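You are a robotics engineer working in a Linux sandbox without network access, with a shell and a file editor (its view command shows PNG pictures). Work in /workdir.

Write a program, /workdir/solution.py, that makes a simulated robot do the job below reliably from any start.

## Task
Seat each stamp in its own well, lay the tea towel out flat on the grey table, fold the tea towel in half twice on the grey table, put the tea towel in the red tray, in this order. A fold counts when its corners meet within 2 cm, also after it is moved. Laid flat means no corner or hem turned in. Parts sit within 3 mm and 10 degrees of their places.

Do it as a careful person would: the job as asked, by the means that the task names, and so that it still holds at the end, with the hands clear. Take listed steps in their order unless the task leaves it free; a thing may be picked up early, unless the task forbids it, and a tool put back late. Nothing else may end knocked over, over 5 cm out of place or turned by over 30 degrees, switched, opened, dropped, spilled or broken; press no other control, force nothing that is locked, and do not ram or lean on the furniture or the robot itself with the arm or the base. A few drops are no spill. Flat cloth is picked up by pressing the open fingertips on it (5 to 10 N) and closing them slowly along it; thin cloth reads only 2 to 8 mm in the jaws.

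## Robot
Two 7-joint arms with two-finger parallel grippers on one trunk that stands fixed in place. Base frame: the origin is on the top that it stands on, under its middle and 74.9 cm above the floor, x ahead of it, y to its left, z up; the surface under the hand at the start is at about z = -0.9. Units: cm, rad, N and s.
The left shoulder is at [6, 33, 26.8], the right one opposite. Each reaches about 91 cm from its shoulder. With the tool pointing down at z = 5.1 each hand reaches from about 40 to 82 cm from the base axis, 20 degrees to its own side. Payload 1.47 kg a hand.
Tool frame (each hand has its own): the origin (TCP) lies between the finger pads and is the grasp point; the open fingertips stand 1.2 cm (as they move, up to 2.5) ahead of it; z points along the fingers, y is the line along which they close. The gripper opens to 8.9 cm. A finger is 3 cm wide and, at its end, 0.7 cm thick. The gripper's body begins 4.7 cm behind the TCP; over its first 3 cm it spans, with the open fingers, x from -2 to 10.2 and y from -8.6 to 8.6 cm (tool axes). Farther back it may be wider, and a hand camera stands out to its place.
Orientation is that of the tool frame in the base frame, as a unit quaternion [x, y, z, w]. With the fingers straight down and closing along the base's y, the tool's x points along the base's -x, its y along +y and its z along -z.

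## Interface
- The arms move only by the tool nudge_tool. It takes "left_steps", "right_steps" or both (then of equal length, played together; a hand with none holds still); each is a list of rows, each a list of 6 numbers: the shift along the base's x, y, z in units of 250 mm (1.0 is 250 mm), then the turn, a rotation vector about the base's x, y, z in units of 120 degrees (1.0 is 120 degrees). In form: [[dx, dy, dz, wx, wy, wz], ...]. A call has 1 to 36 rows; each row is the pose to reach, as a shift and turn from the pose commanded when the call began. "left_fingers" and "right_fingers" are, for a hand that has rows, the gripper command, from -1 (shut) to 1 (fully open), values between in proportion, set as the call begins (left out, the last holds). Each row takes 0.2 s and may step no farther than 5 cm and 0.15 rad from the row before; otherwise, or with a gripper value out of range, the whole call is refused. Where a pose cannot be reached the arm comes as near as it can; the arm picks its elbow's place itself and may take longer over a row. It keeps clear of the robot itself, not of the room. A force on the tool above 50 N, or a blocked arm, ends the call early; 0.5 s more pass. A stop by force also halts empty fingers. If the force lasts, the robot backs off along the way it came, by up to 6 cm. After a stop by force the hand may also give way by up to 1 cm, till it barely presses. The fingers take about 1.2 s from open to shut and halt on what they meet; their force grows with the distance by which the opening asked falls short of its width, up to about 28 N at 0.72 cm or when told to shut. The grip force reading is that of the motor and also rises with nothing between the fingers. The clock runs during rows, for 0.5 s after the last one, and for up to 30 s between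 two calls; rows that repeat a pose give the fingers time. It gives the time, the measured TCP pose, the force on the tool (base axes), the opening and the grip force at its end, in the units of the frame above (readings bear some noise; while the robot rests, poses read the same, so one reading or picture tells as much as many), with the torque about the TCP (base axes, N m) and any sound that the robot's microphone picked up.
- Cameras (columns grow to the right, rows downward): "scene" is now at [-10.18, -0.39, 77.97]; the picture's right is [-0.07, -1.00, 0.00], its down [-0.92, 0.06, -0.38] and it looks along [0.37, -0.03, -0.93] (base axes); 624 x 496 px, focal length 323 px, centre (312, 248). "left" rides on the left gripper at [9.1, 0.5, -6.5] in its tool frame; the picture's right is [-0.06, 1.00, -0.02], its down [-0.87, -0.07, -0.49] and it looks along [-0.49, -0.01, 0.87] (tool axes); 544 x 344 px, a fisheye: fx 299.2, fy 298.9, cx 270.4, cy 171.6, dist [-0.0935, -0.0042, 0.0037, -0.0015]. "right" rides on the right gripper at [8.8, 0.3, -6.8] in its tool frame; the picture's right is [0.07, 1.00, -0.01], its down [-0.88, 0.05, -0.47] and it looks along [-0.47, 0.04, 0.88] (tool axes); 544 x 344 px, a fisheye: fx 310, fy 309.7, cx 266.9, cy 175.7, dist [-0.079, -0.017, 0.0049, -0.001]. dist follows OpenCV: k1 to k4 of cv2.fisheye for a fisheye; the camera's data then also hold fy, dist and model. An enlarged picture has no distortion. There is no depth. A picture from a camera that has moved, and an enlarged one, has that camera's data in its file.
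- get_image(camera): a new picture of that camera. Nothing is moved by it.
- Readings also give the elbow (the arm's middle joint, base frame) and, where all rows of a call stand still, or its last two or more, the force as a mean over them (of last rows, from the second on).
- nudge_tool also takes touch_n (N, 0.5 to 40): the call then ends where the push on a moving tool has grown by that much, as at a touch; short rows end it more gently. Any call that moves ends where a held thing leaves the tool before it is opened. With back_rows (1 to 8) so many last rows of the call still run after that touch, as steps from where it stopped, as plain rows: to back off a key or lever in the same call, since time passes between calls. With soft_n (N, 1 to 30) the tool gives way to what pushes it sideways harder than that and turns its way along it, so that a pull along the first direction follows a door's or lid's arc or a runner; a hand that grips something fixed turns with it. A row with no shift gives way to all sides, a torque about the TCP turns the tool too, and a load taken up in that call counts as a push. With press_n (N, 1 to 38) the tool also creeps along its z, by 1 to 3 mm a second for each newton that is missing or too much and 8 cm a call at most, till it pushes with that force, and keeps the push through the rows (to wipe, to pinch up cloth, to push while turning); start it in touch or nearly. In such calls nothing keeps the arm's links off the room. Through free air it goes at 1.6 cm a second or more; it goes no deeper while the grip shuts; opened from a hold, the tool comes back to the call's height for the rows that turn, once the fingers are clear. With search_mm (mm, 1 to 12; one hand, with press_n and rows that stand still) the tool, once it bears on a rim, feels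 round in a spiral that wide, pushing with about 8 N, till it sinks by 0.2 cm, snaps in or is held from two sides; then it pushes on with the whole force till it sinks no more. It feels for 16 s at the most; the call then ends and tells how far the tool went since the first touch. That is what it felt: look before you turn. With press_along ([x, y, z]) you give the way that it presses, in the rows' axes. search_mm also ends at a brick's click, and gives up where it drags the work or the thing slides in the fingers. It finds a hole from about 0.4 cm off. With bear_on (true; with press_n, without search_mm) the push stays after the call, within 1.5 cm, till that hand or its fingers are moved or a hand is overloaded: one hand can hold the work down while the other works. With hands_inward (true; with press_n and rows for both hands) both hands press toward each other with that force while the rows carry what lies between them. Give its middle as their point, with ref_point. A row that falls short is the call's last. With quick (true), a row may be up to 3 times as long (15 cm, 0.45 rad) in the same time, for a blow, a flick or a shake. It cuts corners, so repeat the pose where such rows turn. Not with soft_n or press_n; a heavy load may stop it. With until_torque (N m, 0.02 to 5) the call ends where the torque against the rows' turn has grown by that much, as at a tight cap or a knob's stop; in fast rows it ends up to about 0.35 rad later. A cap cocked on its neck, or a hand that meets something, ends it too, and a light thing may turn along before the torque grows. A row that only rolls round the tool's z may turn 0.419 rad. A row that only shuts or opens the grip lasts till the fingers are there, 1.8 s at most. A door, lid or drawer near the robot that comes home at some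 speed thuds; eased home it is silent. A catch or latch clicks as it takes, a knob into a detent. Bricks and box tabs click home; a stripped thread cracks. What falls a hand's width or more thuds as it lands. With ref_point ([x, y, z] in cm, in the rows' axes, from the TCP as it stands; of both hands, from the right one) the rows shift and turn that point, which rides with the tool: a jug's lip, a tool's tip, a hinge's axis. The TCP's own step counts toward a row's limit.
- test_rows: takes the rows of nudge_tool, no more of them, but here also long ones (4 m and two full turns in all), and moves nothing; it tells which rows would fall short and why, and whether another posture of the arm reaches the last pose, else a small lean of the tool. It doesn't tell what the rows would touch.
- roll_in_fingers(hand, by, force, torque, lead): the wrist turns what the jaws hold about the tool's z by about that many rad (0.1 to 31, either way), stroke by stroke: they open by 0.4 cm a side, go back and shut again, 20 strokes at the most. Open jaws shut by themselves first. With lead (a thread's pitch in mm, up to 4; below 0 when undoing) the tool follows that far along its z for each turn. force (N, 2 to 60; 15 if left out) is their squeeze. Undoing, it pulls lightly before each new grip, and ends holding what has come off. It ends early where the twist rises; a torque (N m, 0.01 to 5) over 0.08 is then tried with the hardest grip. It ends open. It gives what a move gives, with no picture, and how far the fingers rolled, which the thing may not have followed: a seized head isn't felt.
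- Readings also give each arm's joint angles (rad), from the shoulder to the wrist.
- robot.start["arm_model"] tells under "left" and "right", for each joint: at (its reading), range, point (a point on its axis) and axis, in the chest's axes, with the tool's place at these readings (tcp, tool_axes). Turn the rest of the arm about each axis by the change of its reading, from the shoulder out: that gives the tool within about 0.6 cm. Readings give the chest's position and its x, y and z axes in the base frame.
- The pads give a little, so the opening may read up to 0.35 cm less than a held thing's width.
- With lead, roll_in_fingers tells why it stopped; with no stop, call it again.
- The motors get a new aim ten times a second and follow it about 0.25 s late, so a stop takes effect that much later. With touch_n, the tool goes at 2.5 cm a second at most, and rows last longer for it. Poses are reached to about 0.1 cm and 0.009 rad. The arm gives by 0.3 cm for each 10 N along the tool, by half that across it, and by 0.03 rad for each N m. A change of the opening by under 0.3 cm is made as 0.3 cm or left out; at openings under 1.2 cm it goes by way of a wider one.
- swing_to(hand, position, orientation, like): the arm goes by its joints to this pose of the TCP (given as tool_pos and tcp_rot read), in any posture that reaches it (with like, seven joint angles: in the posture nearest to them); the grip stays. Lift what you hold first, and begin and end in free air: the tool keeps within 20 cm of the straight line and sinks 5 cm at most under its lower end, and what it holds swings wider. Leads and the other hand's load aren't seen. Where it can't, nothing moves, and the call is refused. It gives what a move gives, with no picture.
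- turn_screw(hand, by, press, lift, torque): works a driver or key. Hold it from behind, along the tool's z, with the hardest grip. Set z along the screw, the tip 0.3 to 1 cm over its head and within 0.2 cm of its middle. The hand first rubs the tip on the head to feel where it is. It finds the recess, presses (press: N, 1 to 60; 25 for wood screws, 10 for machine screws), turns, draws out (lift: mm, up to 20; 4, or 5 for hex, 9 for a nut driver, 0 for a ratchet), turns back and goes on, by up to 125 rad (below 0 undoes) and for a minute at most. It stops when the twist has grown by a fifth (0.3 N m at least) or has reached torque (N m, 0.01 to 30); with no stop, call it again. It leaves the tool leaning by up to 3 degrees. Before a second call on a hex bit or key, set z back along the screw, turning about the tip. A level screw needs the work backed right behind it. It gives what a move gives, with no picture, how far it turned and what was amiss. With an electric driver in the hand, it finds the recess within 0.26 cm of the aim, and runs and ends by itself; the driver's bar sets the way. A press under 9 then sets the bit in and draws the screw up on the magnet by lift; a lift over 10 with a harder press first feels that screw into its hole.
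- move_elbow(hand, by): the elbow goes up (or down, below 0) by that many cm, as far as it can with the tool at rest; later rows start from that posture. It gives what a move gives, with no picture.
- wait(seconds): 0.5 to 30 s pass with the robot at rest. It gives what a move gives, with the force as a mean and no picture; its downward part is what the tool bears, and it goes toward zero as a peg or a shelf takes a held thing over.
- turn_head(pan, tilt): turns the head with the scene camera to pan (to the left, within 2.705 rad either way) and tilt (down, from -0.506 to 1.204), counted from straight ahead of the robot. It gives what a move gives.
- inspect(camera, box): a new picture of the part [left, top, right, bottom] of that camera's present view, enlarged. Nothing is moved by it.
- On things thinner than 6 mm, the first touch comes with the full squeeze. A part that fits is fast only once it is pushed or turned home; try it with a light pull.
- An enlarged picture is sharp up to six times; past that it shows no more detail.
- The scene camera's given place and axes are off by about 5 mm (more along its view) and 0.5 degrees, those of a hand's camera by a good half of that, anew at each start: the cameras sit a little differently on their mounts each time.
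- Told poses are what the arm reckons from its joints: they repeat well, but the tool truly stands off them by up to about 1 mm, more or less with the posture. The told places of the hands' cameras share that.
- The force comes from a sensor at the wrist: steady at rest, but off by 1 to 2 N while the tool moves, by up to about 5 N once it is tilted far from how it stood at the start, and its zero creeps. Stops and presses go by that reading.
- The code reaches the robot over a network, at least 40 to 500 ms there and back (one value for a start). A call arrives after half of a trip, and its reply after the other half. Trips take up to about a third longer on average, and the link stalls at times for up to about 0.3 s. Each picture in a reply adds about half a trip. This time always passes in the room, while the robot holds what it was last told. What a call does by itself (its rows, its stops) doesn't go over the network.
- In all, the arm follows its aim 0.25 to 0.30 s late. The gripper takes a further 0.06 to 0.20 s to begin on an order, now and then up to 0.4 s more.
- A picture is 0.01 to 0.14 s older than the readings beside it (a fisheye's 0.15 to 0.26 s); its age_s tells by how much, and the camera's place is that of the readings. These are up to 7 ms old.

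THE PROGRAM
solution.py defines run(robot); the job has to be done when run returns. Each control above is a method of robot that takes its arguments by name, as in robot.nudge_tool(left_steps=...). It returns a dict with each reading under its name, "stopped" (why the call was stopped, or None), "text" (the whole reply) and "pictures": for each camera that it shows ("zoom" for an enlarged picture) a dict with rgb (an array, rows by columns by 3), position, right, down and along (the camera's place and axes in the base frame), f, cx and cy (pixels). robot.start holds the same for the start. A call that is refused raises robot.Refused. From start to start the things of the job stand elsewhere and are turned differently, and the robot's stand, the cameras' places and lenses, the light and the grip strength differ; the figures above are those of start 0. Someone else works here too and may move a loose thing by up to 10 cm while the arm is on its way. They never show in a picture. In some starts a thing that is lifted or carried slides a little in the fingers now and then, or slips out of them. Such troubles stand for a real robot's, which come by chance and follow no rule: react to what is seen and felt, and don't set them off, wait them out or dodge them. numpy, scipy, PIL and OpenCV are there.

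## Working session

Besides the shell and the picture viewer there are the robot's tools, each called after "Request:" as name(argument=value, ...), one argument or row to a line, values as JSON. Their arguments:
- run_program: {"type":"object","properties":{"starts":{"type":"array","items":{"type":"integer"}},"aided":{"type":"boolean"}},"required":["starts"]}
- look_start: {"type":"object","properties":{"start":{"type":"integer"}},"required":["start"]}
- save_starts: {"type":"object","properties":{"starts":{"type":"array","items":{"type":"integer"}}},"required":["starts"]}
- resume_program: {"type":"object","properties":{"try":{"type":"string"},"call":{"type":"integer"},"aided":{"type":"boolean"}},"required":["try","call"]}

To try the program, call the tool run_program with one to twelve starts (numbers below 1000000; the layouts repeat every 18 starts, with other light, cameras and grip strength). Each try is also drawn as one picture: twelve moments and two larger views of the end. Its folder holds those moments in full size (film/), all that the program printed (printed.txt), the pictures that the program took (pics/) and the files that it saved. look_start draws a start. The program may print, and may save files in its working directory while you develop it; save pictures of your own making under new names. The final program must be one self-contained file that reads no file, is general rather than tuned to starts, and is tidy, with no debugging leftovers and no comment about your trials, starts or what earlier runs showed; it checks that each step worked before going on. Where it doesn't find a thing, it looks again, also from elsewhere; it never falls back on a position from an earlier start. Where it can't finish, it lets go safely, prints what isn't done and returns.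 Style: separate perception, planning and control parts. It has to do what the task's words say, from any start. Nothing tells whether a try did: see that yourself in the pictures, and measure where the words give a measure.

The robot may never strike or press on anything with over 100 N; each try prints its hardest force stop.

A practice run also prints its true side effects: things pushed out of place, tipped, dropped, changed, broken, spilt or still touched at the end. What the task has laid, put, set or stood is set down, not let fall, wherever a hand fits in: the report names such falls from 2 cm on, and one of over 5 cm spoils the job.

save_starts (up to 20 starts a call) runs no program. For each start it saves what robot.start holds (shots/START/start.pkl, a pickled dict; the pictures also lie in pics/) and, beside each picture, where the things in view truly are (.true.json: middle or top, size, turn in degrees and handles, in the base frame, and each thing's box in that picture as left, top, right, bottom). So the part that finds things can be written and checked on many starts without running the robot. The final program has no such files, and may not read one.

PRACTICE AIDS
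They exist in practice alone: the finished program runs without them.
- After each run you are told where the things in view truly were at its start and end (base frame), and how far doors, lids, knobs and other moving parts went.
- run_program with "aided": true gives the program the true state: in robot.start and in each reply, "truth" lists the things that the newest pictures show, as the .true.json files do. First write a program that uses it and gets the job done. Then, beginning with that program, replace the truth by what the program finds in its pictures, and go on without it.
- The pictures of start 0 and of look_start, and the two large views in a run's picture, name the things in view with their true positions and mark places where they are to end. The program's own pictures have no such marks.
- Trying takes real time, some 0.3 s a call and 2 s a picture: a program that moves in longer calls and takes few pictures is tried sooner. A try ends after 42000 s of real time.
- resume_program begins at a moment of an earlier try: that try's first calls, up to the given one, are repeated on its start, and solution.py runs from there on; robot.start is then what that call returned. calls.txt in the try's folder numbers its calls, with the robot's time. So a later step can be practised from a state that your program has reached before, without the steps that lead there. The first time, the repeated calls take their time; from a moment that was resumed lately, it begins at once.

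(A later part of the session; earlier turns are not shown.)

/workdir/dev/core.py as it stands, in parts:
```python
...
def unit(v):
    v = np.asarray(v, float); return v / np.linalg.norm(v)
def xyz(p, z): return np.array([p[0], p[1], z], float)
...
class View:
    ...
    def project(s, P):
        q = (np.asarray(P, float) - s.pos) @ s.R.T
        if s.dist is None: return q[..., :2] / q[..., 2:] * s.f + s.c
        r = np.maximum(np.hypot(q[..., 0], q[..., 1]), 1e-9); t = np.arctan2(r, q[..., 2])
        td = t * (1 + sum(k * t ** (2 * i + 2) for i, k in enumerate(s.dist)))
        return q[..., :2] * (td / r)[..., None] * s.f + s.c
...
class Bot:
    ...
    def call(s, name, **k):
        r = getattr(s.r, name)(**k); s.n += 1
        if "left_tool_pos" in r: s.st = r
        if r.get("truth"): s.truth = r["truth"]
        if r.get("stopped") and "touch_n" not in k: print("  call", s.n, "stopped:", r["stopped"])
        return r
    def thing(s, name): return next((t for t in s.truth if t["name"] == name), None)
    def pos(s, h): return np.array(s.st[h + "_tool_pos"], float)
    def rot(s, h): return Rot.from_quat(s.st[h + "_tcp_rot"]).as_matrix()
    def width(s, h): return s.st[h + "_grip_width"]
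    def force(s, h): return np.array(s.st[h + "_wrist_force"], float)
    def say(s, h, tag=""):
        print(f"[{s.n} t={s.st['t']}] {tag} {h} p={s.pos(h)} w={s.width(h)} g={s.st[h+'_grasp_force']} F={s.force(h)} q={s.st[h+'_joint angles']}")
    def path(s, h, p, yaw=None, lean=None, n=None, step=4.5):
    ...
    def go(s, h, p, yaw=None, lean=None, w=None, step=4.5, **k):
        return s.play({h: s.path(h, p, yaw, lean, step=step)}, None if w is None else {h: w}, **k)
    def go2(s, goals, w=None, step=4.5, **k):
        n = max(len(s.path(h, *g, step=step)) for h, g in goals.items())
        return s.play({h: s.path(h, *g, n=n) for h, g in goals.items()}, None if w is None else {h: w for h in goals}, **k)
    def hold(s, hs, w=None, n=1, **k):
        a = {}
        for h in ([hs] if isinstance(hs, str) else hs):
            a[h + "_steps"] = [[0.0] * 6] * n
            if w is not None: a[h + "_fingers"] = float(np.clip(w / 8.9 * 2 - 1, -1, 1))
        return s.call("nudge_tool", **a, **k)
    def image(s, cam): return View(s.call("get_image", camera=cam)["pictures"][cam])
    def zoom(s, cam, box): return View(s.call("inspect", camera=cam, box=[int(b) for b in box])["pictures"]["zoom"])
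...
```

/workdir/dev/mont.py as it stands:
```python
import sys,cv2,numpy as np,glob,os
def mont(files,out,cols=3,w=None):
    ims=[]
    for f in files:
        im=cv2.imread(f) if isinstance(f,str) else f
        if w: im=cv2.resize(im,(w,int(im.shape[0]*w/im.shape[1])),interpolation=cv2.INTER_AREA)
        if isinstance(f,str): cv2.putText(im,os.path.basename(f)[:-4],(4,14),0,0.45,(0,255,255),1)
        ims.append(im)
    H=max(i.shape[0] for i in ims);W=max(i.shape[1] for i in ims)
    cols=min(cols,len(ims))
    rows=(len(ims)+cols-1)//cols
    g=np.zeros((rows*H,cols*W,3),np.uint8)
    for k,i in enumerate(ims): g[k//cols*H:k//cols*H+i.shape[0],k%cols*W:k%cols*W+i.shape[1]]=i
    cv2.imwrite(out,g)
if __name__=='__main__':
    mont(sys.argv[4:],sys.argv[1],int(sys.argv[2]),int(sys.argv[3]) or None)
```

View /workdir/out/m.png

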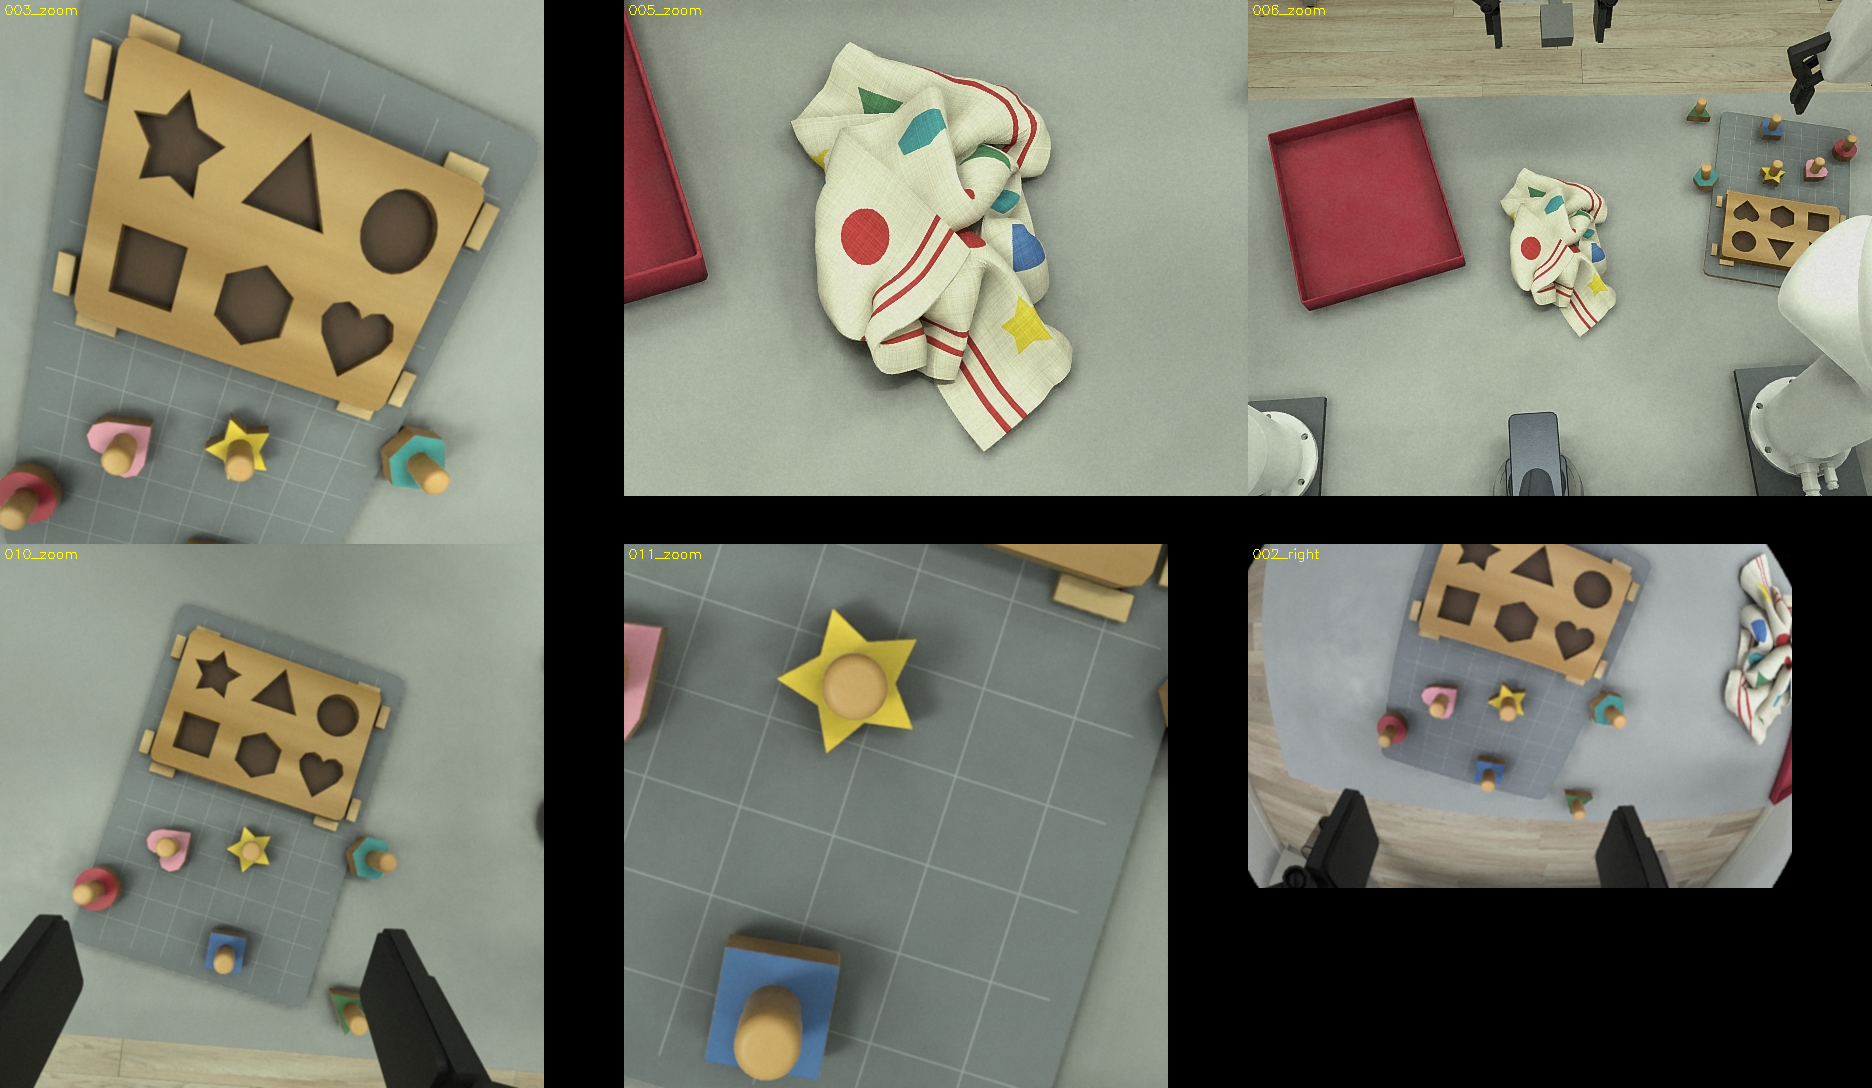

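```bash
cd /workdir; cat > dev/rp.py <<'E'
"""rp.py RUN cols width [index spec like 3,5,7:12] [filter]"""
import sys,glob,re
sys.path.insert(0,'dev')
from mont import mont
run=sorted(glob.glob(f'runs/{int(sys.argv[1]):03d}_*'))[0] if sys.argv[1].isdigit() else sys.argv[1]
fs=sorted((f for f in glob.glob(run+'/pics/*.png') if '/000_' not in f),key=lambda f:int(re.findall(r'/(\d+)_[a-z]+\.png',f)[0]))
if len(sys.argv)>5: fs=[f for f in fs if re.search(sys.argv[5],f.split('/')[-1])]
print(len(fs),'pics')
if len(sys.argv)>4 and sys.argv[4]!='all':
    o=[]
    for s in sys.argv[4].split(','):
        if ':' in s: o+=fs[slice(*[int(x) if x else None for x in s.split(':')])]
        else: o.append(fs[int(s)])
    fs=o
mont(fs,'out/m.png',int(sys.argv[2]),int(sys.argv[3]) or None)
E
python3 dev/rp.py 5 4 380 0,2,4,5,7,8,10,11,12,13
```

```text
14 pics
```

View /workdir/out/m.png

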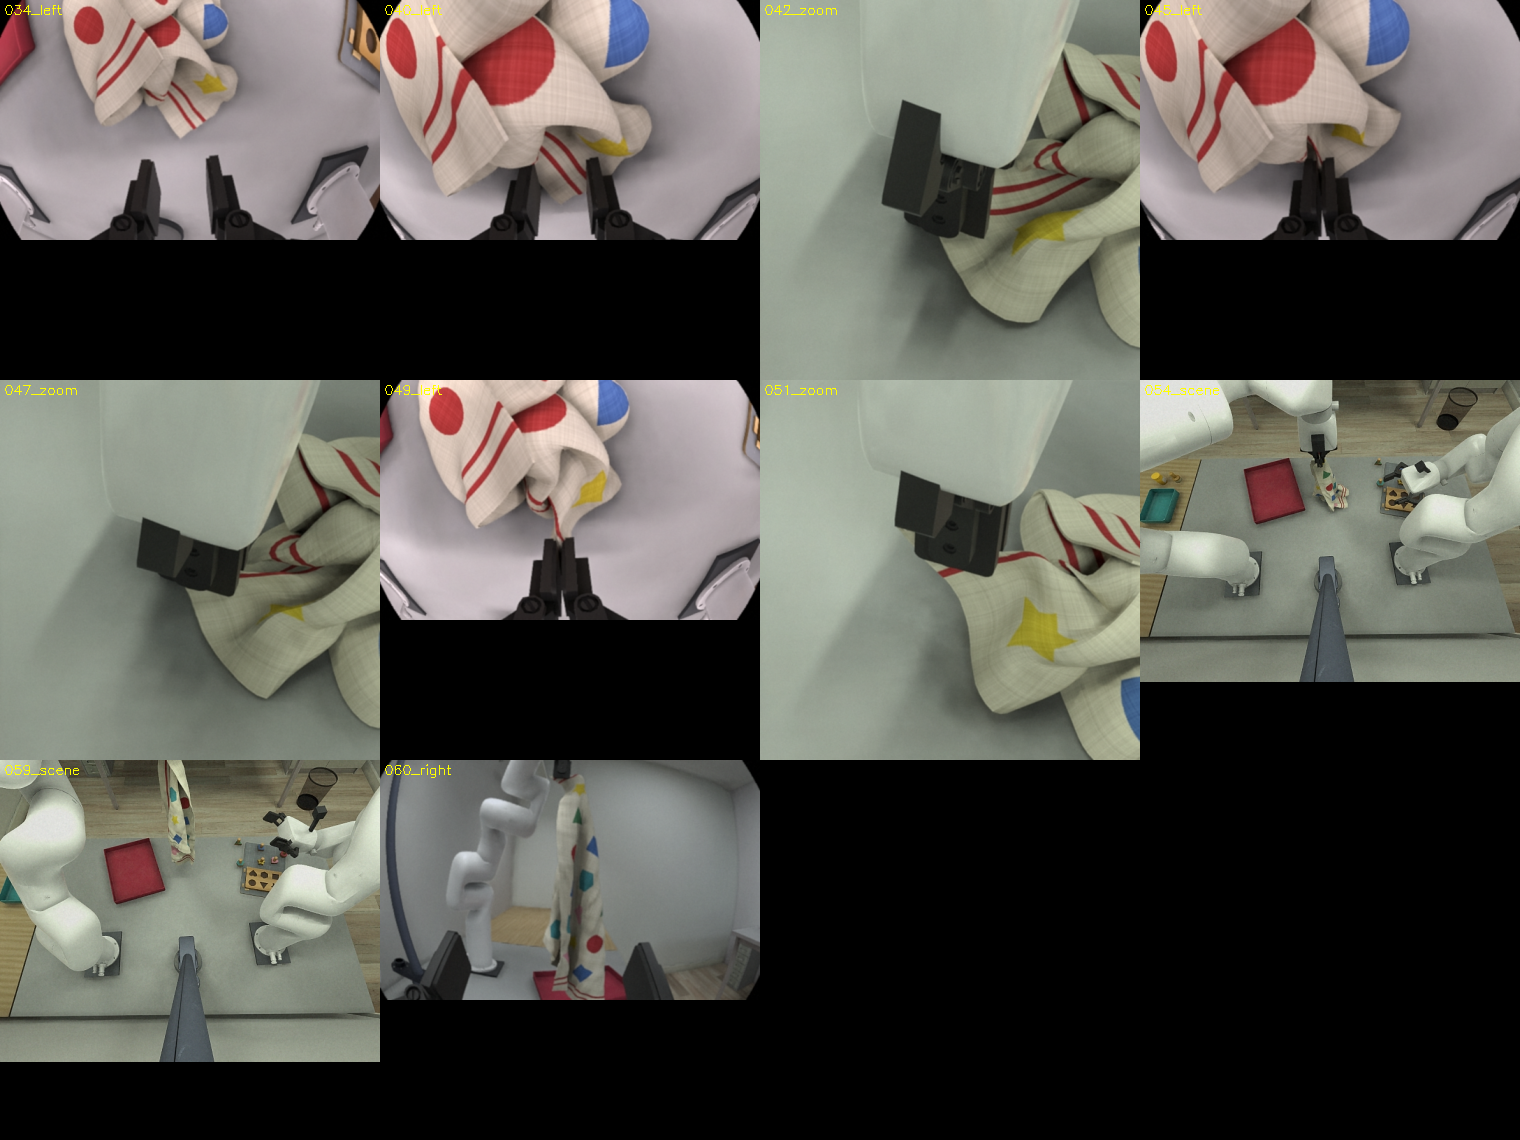

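```bash
cd /workdir
cat > dev/e2.py <<'E'
def pinch(b, h, g, yaw, zt, w=3.0, press=6):
    b.go(h, xyz(g, zt + 11), yaw, (0, 0), w=w)
    b.go(h, xyz(g, zt + 3.2))
    b.go(h, xyz(g, zt + 2.0), step=0.4, touch_n=3)
    b.hold(h, 0, 2, press_n=press); b.say(h, "shut")
def run(robot):
    np.set_printoptions(precision=2, suppress=True)
    t0 = time.time()
    b = Bot(robot)
    C = np.array(b.thing("tea towel")["own_corners"]); zt = b.thing("grey table")["top"][2]
    d = unit(C[2, :2] - C[0, :2]); a = np.arctan2(d[1], d[0])
    a0 = a - 0.45; a2 = a - 0.2
    pinch(b, "right", C[0, :2] + 2.5 * np.array([np.cos(a0), np.sin(a0)]), a0 + np.pi, zt)
    pinch(b, "left", C[2, :2] - 2.5 * np.array([np.cos(a2), np.sin(a2)]), a2, zt)
    print("real", time.time() - t0)
    b.zoom("scene", [210, 110, 410, 300])
    b.go2({"left": ([42, 12, 30], 1.0), "right": ([26, -12, 30], np.pi+0.3)}, step=3)
    u = np.array([np.cos(0.8), np.sin(0.8)]); m = np.array([36, 2])
    b.go2({"left": (xyz(m + 20 * u, 32), 0.8), "right": (xyz(m - 20 * u, 32), np.pi + 0.5)}, step=3)
    for s in np.arange(21, 26.1, 0.5):
        b.go2({"left": (xyz(m + s * u, 32),), "right": (xyz(m - s * u, 32),)}, step=0.5)
        T = (b.force("right")[:2] - b.force("left")[:2]) @ u / 2
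        print(2 * s, T, b.force("left"), b.force("right"), b.width("left"), b.width("right"))
        if T > 2.5: break
    b.image("scene"); print(b.thing("tea towel")["own_corners"]); b.image("left")
    print("real", time.time() - t0)
E
cat dev/core.py dev/e2.py > solution.py
```

```text
(no output)
```

Request:
run_program(
  starts=[0,1,2,3],
  aided=true,
)

```text
start 0: the program ran to its end; ended at 50 s after 28 calls; force stops 0; side effects: tea towel is still touched; picture: runs/006_start0/film.png
truly, at the start (base frame, cm): yellow star stamp middle [43.3, -37.0, 1.5], turned -107.0 degrees; green triangle stamp middle [55.4, -27.8, 0.9], turned 21.0 degrees; red round stamp middle [46.7, -48.6, 1.5], turned -44.0 degrees; blue square stamp middle [51.2, -38.5, 1.5], turned 173.0 degrees; teal hexagon stamp middle [43.4, -27.2, 1.2], turned -131.0 degrees; pink heart stamp middle [43.1, -43.0, 1.5], turned -142.0 degrees; tea towel middle [33.8, -5.0, 1.4], its own corners [[20.1, -6.8, -0.8], [34.8, -9.8, -0.8], [43.3, 0.2, -0.8], [29.3, -6.7, 5.5]], 21% lying open; grey table top [21.6, -2.6, -0.9], turned -93.0 degrees; red tray top [43.3, 22.5, -0.5], turned -76.0 degrees; grey project board middle [39.6, -37.8, -0.4], turned 75.0 degrees; wooden stamp holder middle [33.4, -36.2, 0.4], turned 75.0 degrees; red tray middle [43.3, 22.5, 0.6], turned 104.0 degrees
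truly, at the end (base frame, cm): yellow star stamp middle [43.3, -37.0, 1.5], turned -107.0 degrees; green triangle stamp middle [55.4, -27.8, 0.9], turned 21.0 degrees; red round stamp middle [46.7, -48.6, 1.5], turned -44.0 degrees; blue square stamp middle [51.2, -38.5, 1.5], turned 173.0 degrees; teal hexagon stamp middle [43.4, -27.2, 1.2], turned -131.0 degrees; pink heart stamp middle [43.1, -43.0, 1.5], turned -142.0 degrees; tea towel middle [52.9, 17.9, 10.1], its own corners [[47.3, 13.0, -0.4], [59.9, 14.4, 2.3], [46.4, 20.6, 0.9], [54.1, 16.2, 18.9]], 13% lying open; grey table top [21.6, -2.6, -0.9], turned -93.0 degrees; red tray top [43.3, 22.5, -0.5], turned -76.0 degrees; red tray middle [43.3, 22.5, 0.6], turned 104.0 degrees; wooden stamp holder middle [33.4, -36.2, 0.4], turned 75.0 degrees; grey project board middle [39.6, -37.8, -0.4], turned 75.0 degrees
[7 t=20.6] shut right p=[22.59 -7.1   1.75] w=0.29 g=3.1 F=[-1.1  0.4  5.5] q=[0.946, -0.026, 0.056, 2.834, 0.003, 0.328, -1.986]
[12 t=31.8] shut left p=[40.93 -0.11  1.93] w=0.16 g=28.1 F=[0.  0.2 5.5] q=[0.702, 0.394, 0.054, 2.203, -0.03, 0.545, 0.871]
real 138.93314862251282
  call 15 stopped: stopped in row 4 (right hand): the held thing left the tool; the commanded pose is now the measured one
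42.0 0.10966835179016415 [ 0.   0.  -0.3] [-0.2  0.5 -0.2] 0.16 0.0
43.0 0.07276807816757014 [0.1 0.2 0.2] [ 0.   0.5 -0.1] 0.16 0.0
44.0 0.1762416154920271 [-0.1  0.   0. ] [ 0.2  0.2 -0.2] 0.16 0.0
45.0 0.14450368725752244 [ 0.   0.  -0.1] [-0.1  0.5 -0.2] 0.16 0.0
46.0 0.17624161549202708 [-0.3  0.2  0. ] [ 0.   0.4 -0.1] 0.16 0.0
47.0 0.5645926510210574 [-0.8 -0.3  0. ] [ 0.1  0.4 -0.1] 0.16 0.0
48.0 0.14347121817990457 [0.1 0.  0.1] [ 0.1  0.4 -0.3] 0.16 0.0
49.0 -0.0379327427002119 [-0.3  0.4  0. ] [-0.1  0.1 -0.1] 0.16 0.0
50.0 0.3514507619064363 [-0.6  0.1 -0.2] [ 0.1  0.4 -0.3] 0.16 0.0
51.0 0.2469447555043615 [-0.3  0.2 -0.3] [ 0.1  0.5 -0.2] 0.16 0.0
52.0 0.38938350460664817 [-0.4  0.   0.2] [ 0.1  0.6 -0.3] 0.16 0.0
[[47.3, 13.0, -0.4], [59.9, 14.4, 2.3], [46.5, 20.6, 0.8], [54.1, 16.2, 18.9]]
real 273.21252727508545

start 1: the program ran to its end; ended at 35 s after 18 calls; force stops 0; side effects: tea towel is still touched; picture: runs/006_start1/film.png
truly, at the start (base frame, cm): yellow star stamp middle [42.1, -38.3, 2.0], turned 102.0 degrees; green triangle stamp middle [56.6, -28.7, 1.4], turned -71.0 degrees; red round stamp middle [44.3, -45.3, 2.0], turned 54.0 degrees; blue square stamp middle [47.6, -29.3, 2.0], turned 0.0 degrees; teal hexagon stamp middle [41.4, -30.6, 2.0], turned 18.0 degrees; pink heart stamp middle [54.4, -41.9, 2.0], turned 113.0 degrees; tea towel middle [36.3, 5.9, 1.3], its own corners [[22.9, 2.3, -0.5], [39.0, 1.6, -0.5], [46.1, 12.9, -0.5], [31.4, 5.8, 3.9]], 23% lying open; grey table top [19.7, -2.9, -0.6], turned -90.0 degrees; red tray top [38.5, 32.2, -0.2], turned -90.0 degrees; wooden stamp holder middle [32.7, -39.7, 1.1], turned 102.0 degrees; grey project board middle [39.2, -38.3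, -0.1], turned 102.0 degrees; red tray middle [38.5, 32.2, 0.8], turned 90.0 degrees
truly, at the end (base frame, cm): yellow star stamp middle [42.1, -38.3, 2.0], turned 102.0 degrees; green triangle stamp middle [56.6, -28.7, 1.4], turned -71.0 degrees; red round stamp middle [44.3, -45.3, 2.0], turned 54.0 degrees; blue square stamp middle [47.6, -29.3, 2.0], turned 0.0 degrees; teal hexagon stamp middle [41.4, -30.6, 2.0], turned 18.0 degrees; pink heart stamp middle [54.4, -41.9, 2.0], turned 113.0 degrees; tea towel middle [37.8, 3.2, 22.5], its own corners [[19.4, -12.9, 22.7], [41.8, 8.1, 2.9], [53.4, 24.2, 24.2], [32.2, -1.3, 16.7]], 12% lying open; grey table top [19.7, -2.9, -0.6], turned -90.0 degrees; red tray top [38.5, 32.2, -0.2], turned -90.0 degrees; red tray middle [38.5, 32.2, 0.8], turned 90.0 degrees; wooden stamp holder middle [32.7, -39.7, 1.1], turned 102.0 degrees; grey project board middle [39.2, -38.3, -0.1], turned 102.0 degrees
[7 t=17.1] shut right p=[25.48  2.31  2.24] w=0.2 g=27.4 F=[ 0.7 -0.4  4.7] q=[0.62, 0.22, 0.421, 2.498, -0.209, 0.449, -1.897]
[12 t=28.0] shut left p=[43.69 12.34  2.23] w=0.23 g=27.0 F=[-0.6  0.8  6. ] q=[0.407, 0.264, 0.089, 2.402, -0.044, 0.475, 0.761]
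real 119.99774718284607
42.0 2.935729014128305 [-2.1 -2.1 -0.2] [1.9 2.2 0.1] 0.23 0.2
[[19.4, -12.9, 22.7], [41.7, 8.2, 2.9], [53.3, 24.2, 24.3], [32.3, -1.3, 16.7]]
real 180.88486123085022

start 2: the program ran to its end; ended at 34 s after 18 calls; force stops 0; side effects: tea towel is still touched; picture: runs/006_start2/film.png
truly, at the start (base frame, cm): yellow star stamp middle [49.7, -34.0, 2.2], turned 21.0 degrees; green triangle stamp middle [58.6, -19.7, 1.9], turned 123.0 degrees; red round stamp middle [49.4, -40.4, 2.2], turned -21.0 degrees; blue square stamp middle [57.6, -31.6, 2.2], turned -57.0 degrees; teal hexagon stamp middle [51.3, -19.8, 1.9], turned -162.0 degrees; pink heart stamp middle [59.4, -39.6, 2.2], turned 71.0 degrees; tea towel middle [39.2, 2.0, 1.4], its own corners [[27.4, -6.5, -0.3], [43.1, -2.3, -0.3], [45.6, 11.1, -0.3], [32.5, 9.3, -0.1]], 27% lying open; grey table top [21.4, 0.0, -0.4], turned -84.0 degrees; red tray top [35.9, 33.0, 0.0], turned -75.0 degrees; wooden stamp holder middle [37.9, -35.3, 0.9], turned 105.0 degrees; grey project board middle [44.7, -33.5, 0.1], turned 105.0 degrees; red tray middle [35.9, 33.0, 1.0], turned 105.0 degrees
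truly, at the end (base frame, cm): yellow star stamp middle [49.7, -34.0, 2.2], turned 21.0 degrees; green triangle stamp middle [58.6, -19.7, 1.9], turned 123.0 degrees; red round stamp middle [49.4, -40.4, 2.2], turned -21.0 degrees; blue square stamp middle [57.6, -31.6, 2.2], turned -57.0 degrees; teal hexagon stamp middle [51.3, -19.8, 1.9], turned -162.0 degrees; pink heart stamp middle [59.4, -39.6, 2.2], turned 71.0 degrees; tea towel middle [40.0, 6.1, 23.9], its own corners [[19.9, -13.6, 30.0], [41.8, 9.4, 4.6], [50.1, 20.9, 19.0], [40.8, 6.9, 22.6]], 14% lying open; grey table top [21.4, 0.0, -0.4], turned -84.0 degrees; red tray top [35.9, 33.0, 0.0], turned -75.0 degrees; red tray middle [35.9, 33.0, 1.0], turned 105.0 degrees; wooden stamp holder middle [37.9, -35.3, 0.9], turned 105.0 degrees; grey project board middle [44.7, -33.5, 0.1], turned 105.0 degrees
[7 t=17.1] shut right p=[29.89 -5.66  2.25] w=0.25 g=27.7 F=[-0.2  0.2  5.9] q=[0.721, 0.101, 0.126, 2.642, -0.035, 0.398, -2.583]
[12 t=27.9] shut left p=[43.57  9.72  2.43] w=0.28 g=27.3 F=[ 0.  -0.4  5.7] q=[0.504, 0.286, 0.047, 2.358, -0.026, 0.492, 1.141]
real 127.81871581077576
42.0 36.920461184447596 [-25.4 -26.7   0.5] [25.5 26.8 -0.9] 0.25 0.28
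[[19.9, -13.6, 30.0], [42.1, 9.3, 4.6], [50.0, 20.9, 19.0], [40.8, 6.9, 22.7]]
real 190.00708556175232

start 3: the program ran to its end; ended at 50 s after 28 calls; force stops 0; side effects: tea towel is still touched; picture: runs/006_start3/film.png
truly, at the start (base frame, cm): yellow star stamp middle [42.0, -31.4, 2.3], turned 24.0 degrees; green triangle stamp middle [45.5, -36.9, 2.3], turned -91.0 degrees; red round stamp middle [42.4, -50.4, 2.0], turned -88.0 degrees; blue square stamp middle [41.7, -42.7, 2.3], turned 169.0 degrees; teal hexagon stamp middle [51.8, -30.4, 2.3], turned -17.0 degrees; pink heart stamp middle [49.0, -47.4, 2.3], turned 177.0 degrees; tea towel middle [38.0, -3.7, 1.7], its own corners [[25.7, -9.8, -0.1], [41.3, -8.3, -0.1], [44.9, 5.1, -0.1], [31.4, 1.8, 0.3]], 26% lying open; grey table top [17.4, -5.0, -0.2], turned -89.0 degrees; red tray top [36.5, 29.9, 0.2], turned -86.0 degrees; grey project board middle [38.0, -38.6, 0.3], turned 89.0 degrees; wooden stamp holder middle [31.7, -38.5, 1.3], turned 89.0 degrees; red tray middle [36.5, 29.9, 1.3], turned 94.0 degrees
truly, at the end (base frame, cm): yellow star stamp middle [42.0, -31.4, 2.3], turned 24.0 degrees; green triangle stamp middle [45.5, -36.9, 2.3], turned -91.0 degrees; red round stamp middle [42.4, -50.4, 2.0], turned -88.0 degrees; blue square stamp middle [41.7, -42.7, 2.3], turned 169.0 degrees; teal hexagon stamp middle [51.8, -30.4, 2.3], turned -17.0 degrees; pink heart stamp middle [49.0, -47.4, 2.3], turned 177.0 degrees; tea towel middle [51.7, 18.2, 16.8], its own corners [[44.4, 9.9, 0.9], [52.8, 24.1, 4.1], [47.0, 24.5, 21.2], [53.1, 21.7, 19.5]], 11% lying open; grey table top [17.4, -5.0, -0.2], turned -89.0 degrees; red tray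 top [36.5, 29.9, 0.2], turned -86.0 degrees; red tray middle [36.5, 29.9, 1.3], turned 94.0 degrees; wooden stamp holder middle [31.7, -38.5, 1.3], turned 89.0 degrees; grey project board middle [38.0, -38.6, 0.3], turned 89.0 degrees
[7 t=20.8] shut right p=[28.2  -9.2   2.38] w=0.27 g=4.8 F=[0.5 0.2 4.3] q=[0.665, -0.002, 0.155, 2.77, -0.005, 0.372, -2.531]
[12 t=32.2] shut left p=[42.84  3.89  2.75] w=0.23 g=27.3 F=[0.7 0.3 7.3] q=[0.81, 0.346, -0.138, 2.253, 0.096, 0.539, 1.061]
real 156.13638925552368
  call 15 stopped: stopped in row 4 (right hand): the held thing left the tool; the commanded pose is now the measured one
42.0 0.17314420825917345 [ 0.   0.2 -0.5] [0.6 0.1 0.4] 0.23 0.08
43.0 0.03586780454497613 [ 0.  -0.3 -0.3] [ 0.  -0.2  0.3] 0.23 0.08
44.0 0.2448798173491258 [-0.2  0.  -0.4] [0.4 0.1 0.1] 0.23 0.08
45.0 0.21107695095938536 [-0.3  0.  -0.5] [0.1 0.2 0.2] 0.23 0.08
46.0 0.07173560908995229 [ 0.1  0.  -0.8] [0.1 0.2 0. ] 0.23 0.08
47.0 0.2069470746489139 [-0.2  0.   0. ] [ 0.6 -0.2  0.2] 0.23 0.08
48.0 0.3145504882838423 [-0.2 -0.2 -0.5] [ 0.6 -0.1  0.4] 0.23 0.08
49.0 0.24591228642674362 [-0.1 -0.1 -0.1] [0.4 0.1 0.4] 0.23 0.08
50.0 0.06554079462424504 [-0.3  0.3 -0.4] [ 0.3 -0.1  0.1] 0.23 0.08
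51.0 0.31558295736146014 [-0.4 -0.3  0. ] [ 0.3 -0.1  0.1] 0.23 0.08
52.0 0.14037381094705098 [-0.1 -0.2 -0.3] [ 0.2 -0.1  0.1] 0.23 0.0
[[44.9, 9.9, 0.8], [52.9, 24.1, 4.1], [47.1, 24.8, 21.2], [53.6, 21.9, 19.7]]
real 286.3151943683624
```

```bash
cd /workdir; python3 dev/mont.py out/m.png 4 440 $(for s in 0 1 2 3; do ls runs/006_start$s/pics/*zoom.png; done) $(for s in 1 2; do ls runs/006_start$s/pics/*scene.png | tail -1;  ls runs/006_start$s/pics/*left.png | tail -1; done); cat runs/006_start1/calls.txt | tr '\n' ';'
```

```text
1 3.7 s nudge_tool;2 7.4 s nudge_tool;3 11.1 s nudge_tool;4 12.4 s nudge_tool;5 13.6 s nudge_tool;6 14.9 s nudge_tool;7 17.1 s nudge_tool;8 20.8 s nudge_tool;9 23.5 s nudge_tool;10 24.6 s nudge_tool;11 26.1 s nudge_tool;12 28.0 s nudge_tool;13 28.2 s inspect;14 31.2 s nudge_tool;15 33.0 s nudge_tool;16 34.4 s nudge_tool;17 34.5 s get_image;18 34.8 s get_image;
```

View /workdir/out/m.png

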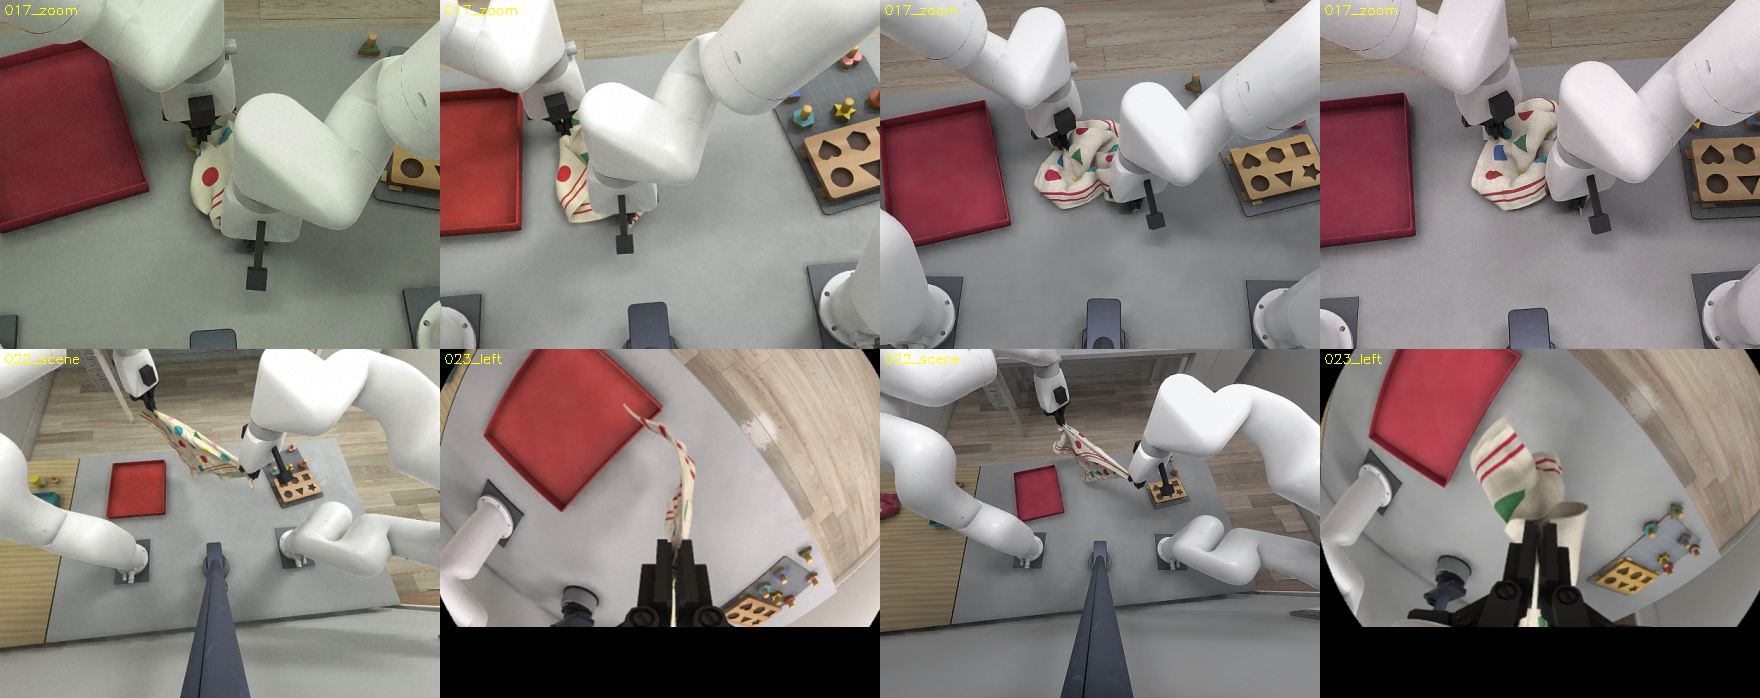

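```bash
cd /workdir
cat > dev/e3.py <<'E'
def run(robot):
    b = Bot(robot); D = {"truth": list(b.truth), "views": {}}
    T = {t["name"]: t for t in b.truth if "centre" in t}
    def keep(name, cam, box=None):
        r = b.call("inspect", camera=cam, box=[int(x) for x in box]) if box is not None else b.call("get_image", camera=cam)
        p = dict(r["pictures"]["zoom" if box is not None else cam])
        if cam != "scene": p["tool"] = (b.pos(cam), b.rot(cam)); p["q"] = b.st[cam + "_joint angles"]
        D["views"][name] = p
        return View(p)
    H = np.array(T["wooden stamp holder"]["centre"]); W = np.array(T["tea towel"]["centre"])
    b.go2({"right": ([50, -37, 28], 0.0, (0, 0)), "left": ([45, 12, 36], 0.0, (0, 0))}, w=3.4)
    keep("survey_f", "right"); keep("survey", "right", [130, 0, 414, 260])
    keep("lsurvey_f", "left"); keep("lsurvey", "left", [70, 0, 474, 344])
    for k, yaw in enumerate((-1.4, 0, 1.4)):
        b.go("right", xyz(H[:2] - 1.0 * np.array([np.cos(yaw), np.sin(yaw)]), 13), yaw)
        keep(f"holder{k}", "right", [125, 10, 410, 290])
    for k, n in enumerate(t for t in T if t.endswith("stamp")):
        c = np.array(T[n]["centre"]); yaw = 1.4 - 0.3 * k
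        for j, (off, z) in enumerate(((-5, 11), (0, 6))):
            b.go("right", xyz(c[:2] + off * np.array([np.cos(yaw), np.sin(yaw)]), c[2] + z), yaw)
            v = View(robot.start["pictures"]["right"])
            R0 = Rot.from_quat(robot.start["right_tcp_rot"]).as_matrix()
            q = np.array(robot.start["right_tool_pos"]) + R0 @ b.rot("right").T @ (c - b.pos("right"))
            px = v.project(q); r = 4.0 * v.f[0] / np.linalg.norm(q - v.pos)
            keep(f"{n.split()[1]}{j}", "right", [px[0] - r, max(0, px[1] - r), px[0] + r, min(344, px[1] + r)])
    b.go("left", xyz(W[:2] - [4, 0], 24), 0.0)
    keep("towel0", "left", [140, 0, 404, 240])
    b.go2({"left": ([30, 55, 30], 0.7), "right": ([30, -55, 30], -0.7)})
    v = keep("scene_f", "scene")
    P = v.project(np.array([[8, 35, 0], [8, -35, 0], [62, 35, 0], [62, -35, 0]]))
    keep("scene", "scene", [*P.min(0), *P.max(0)])
    c = v.project(W); keep("scene_towel", "scene", [c[0] - 65, c[1] - 55, c[0] + 65, c[1] + 55])
    pickle.dump(D, open("data.pkl", "wb"))
E
cat dev/core.py dev/e3.py > solution.py
```

```text
(no output)
```

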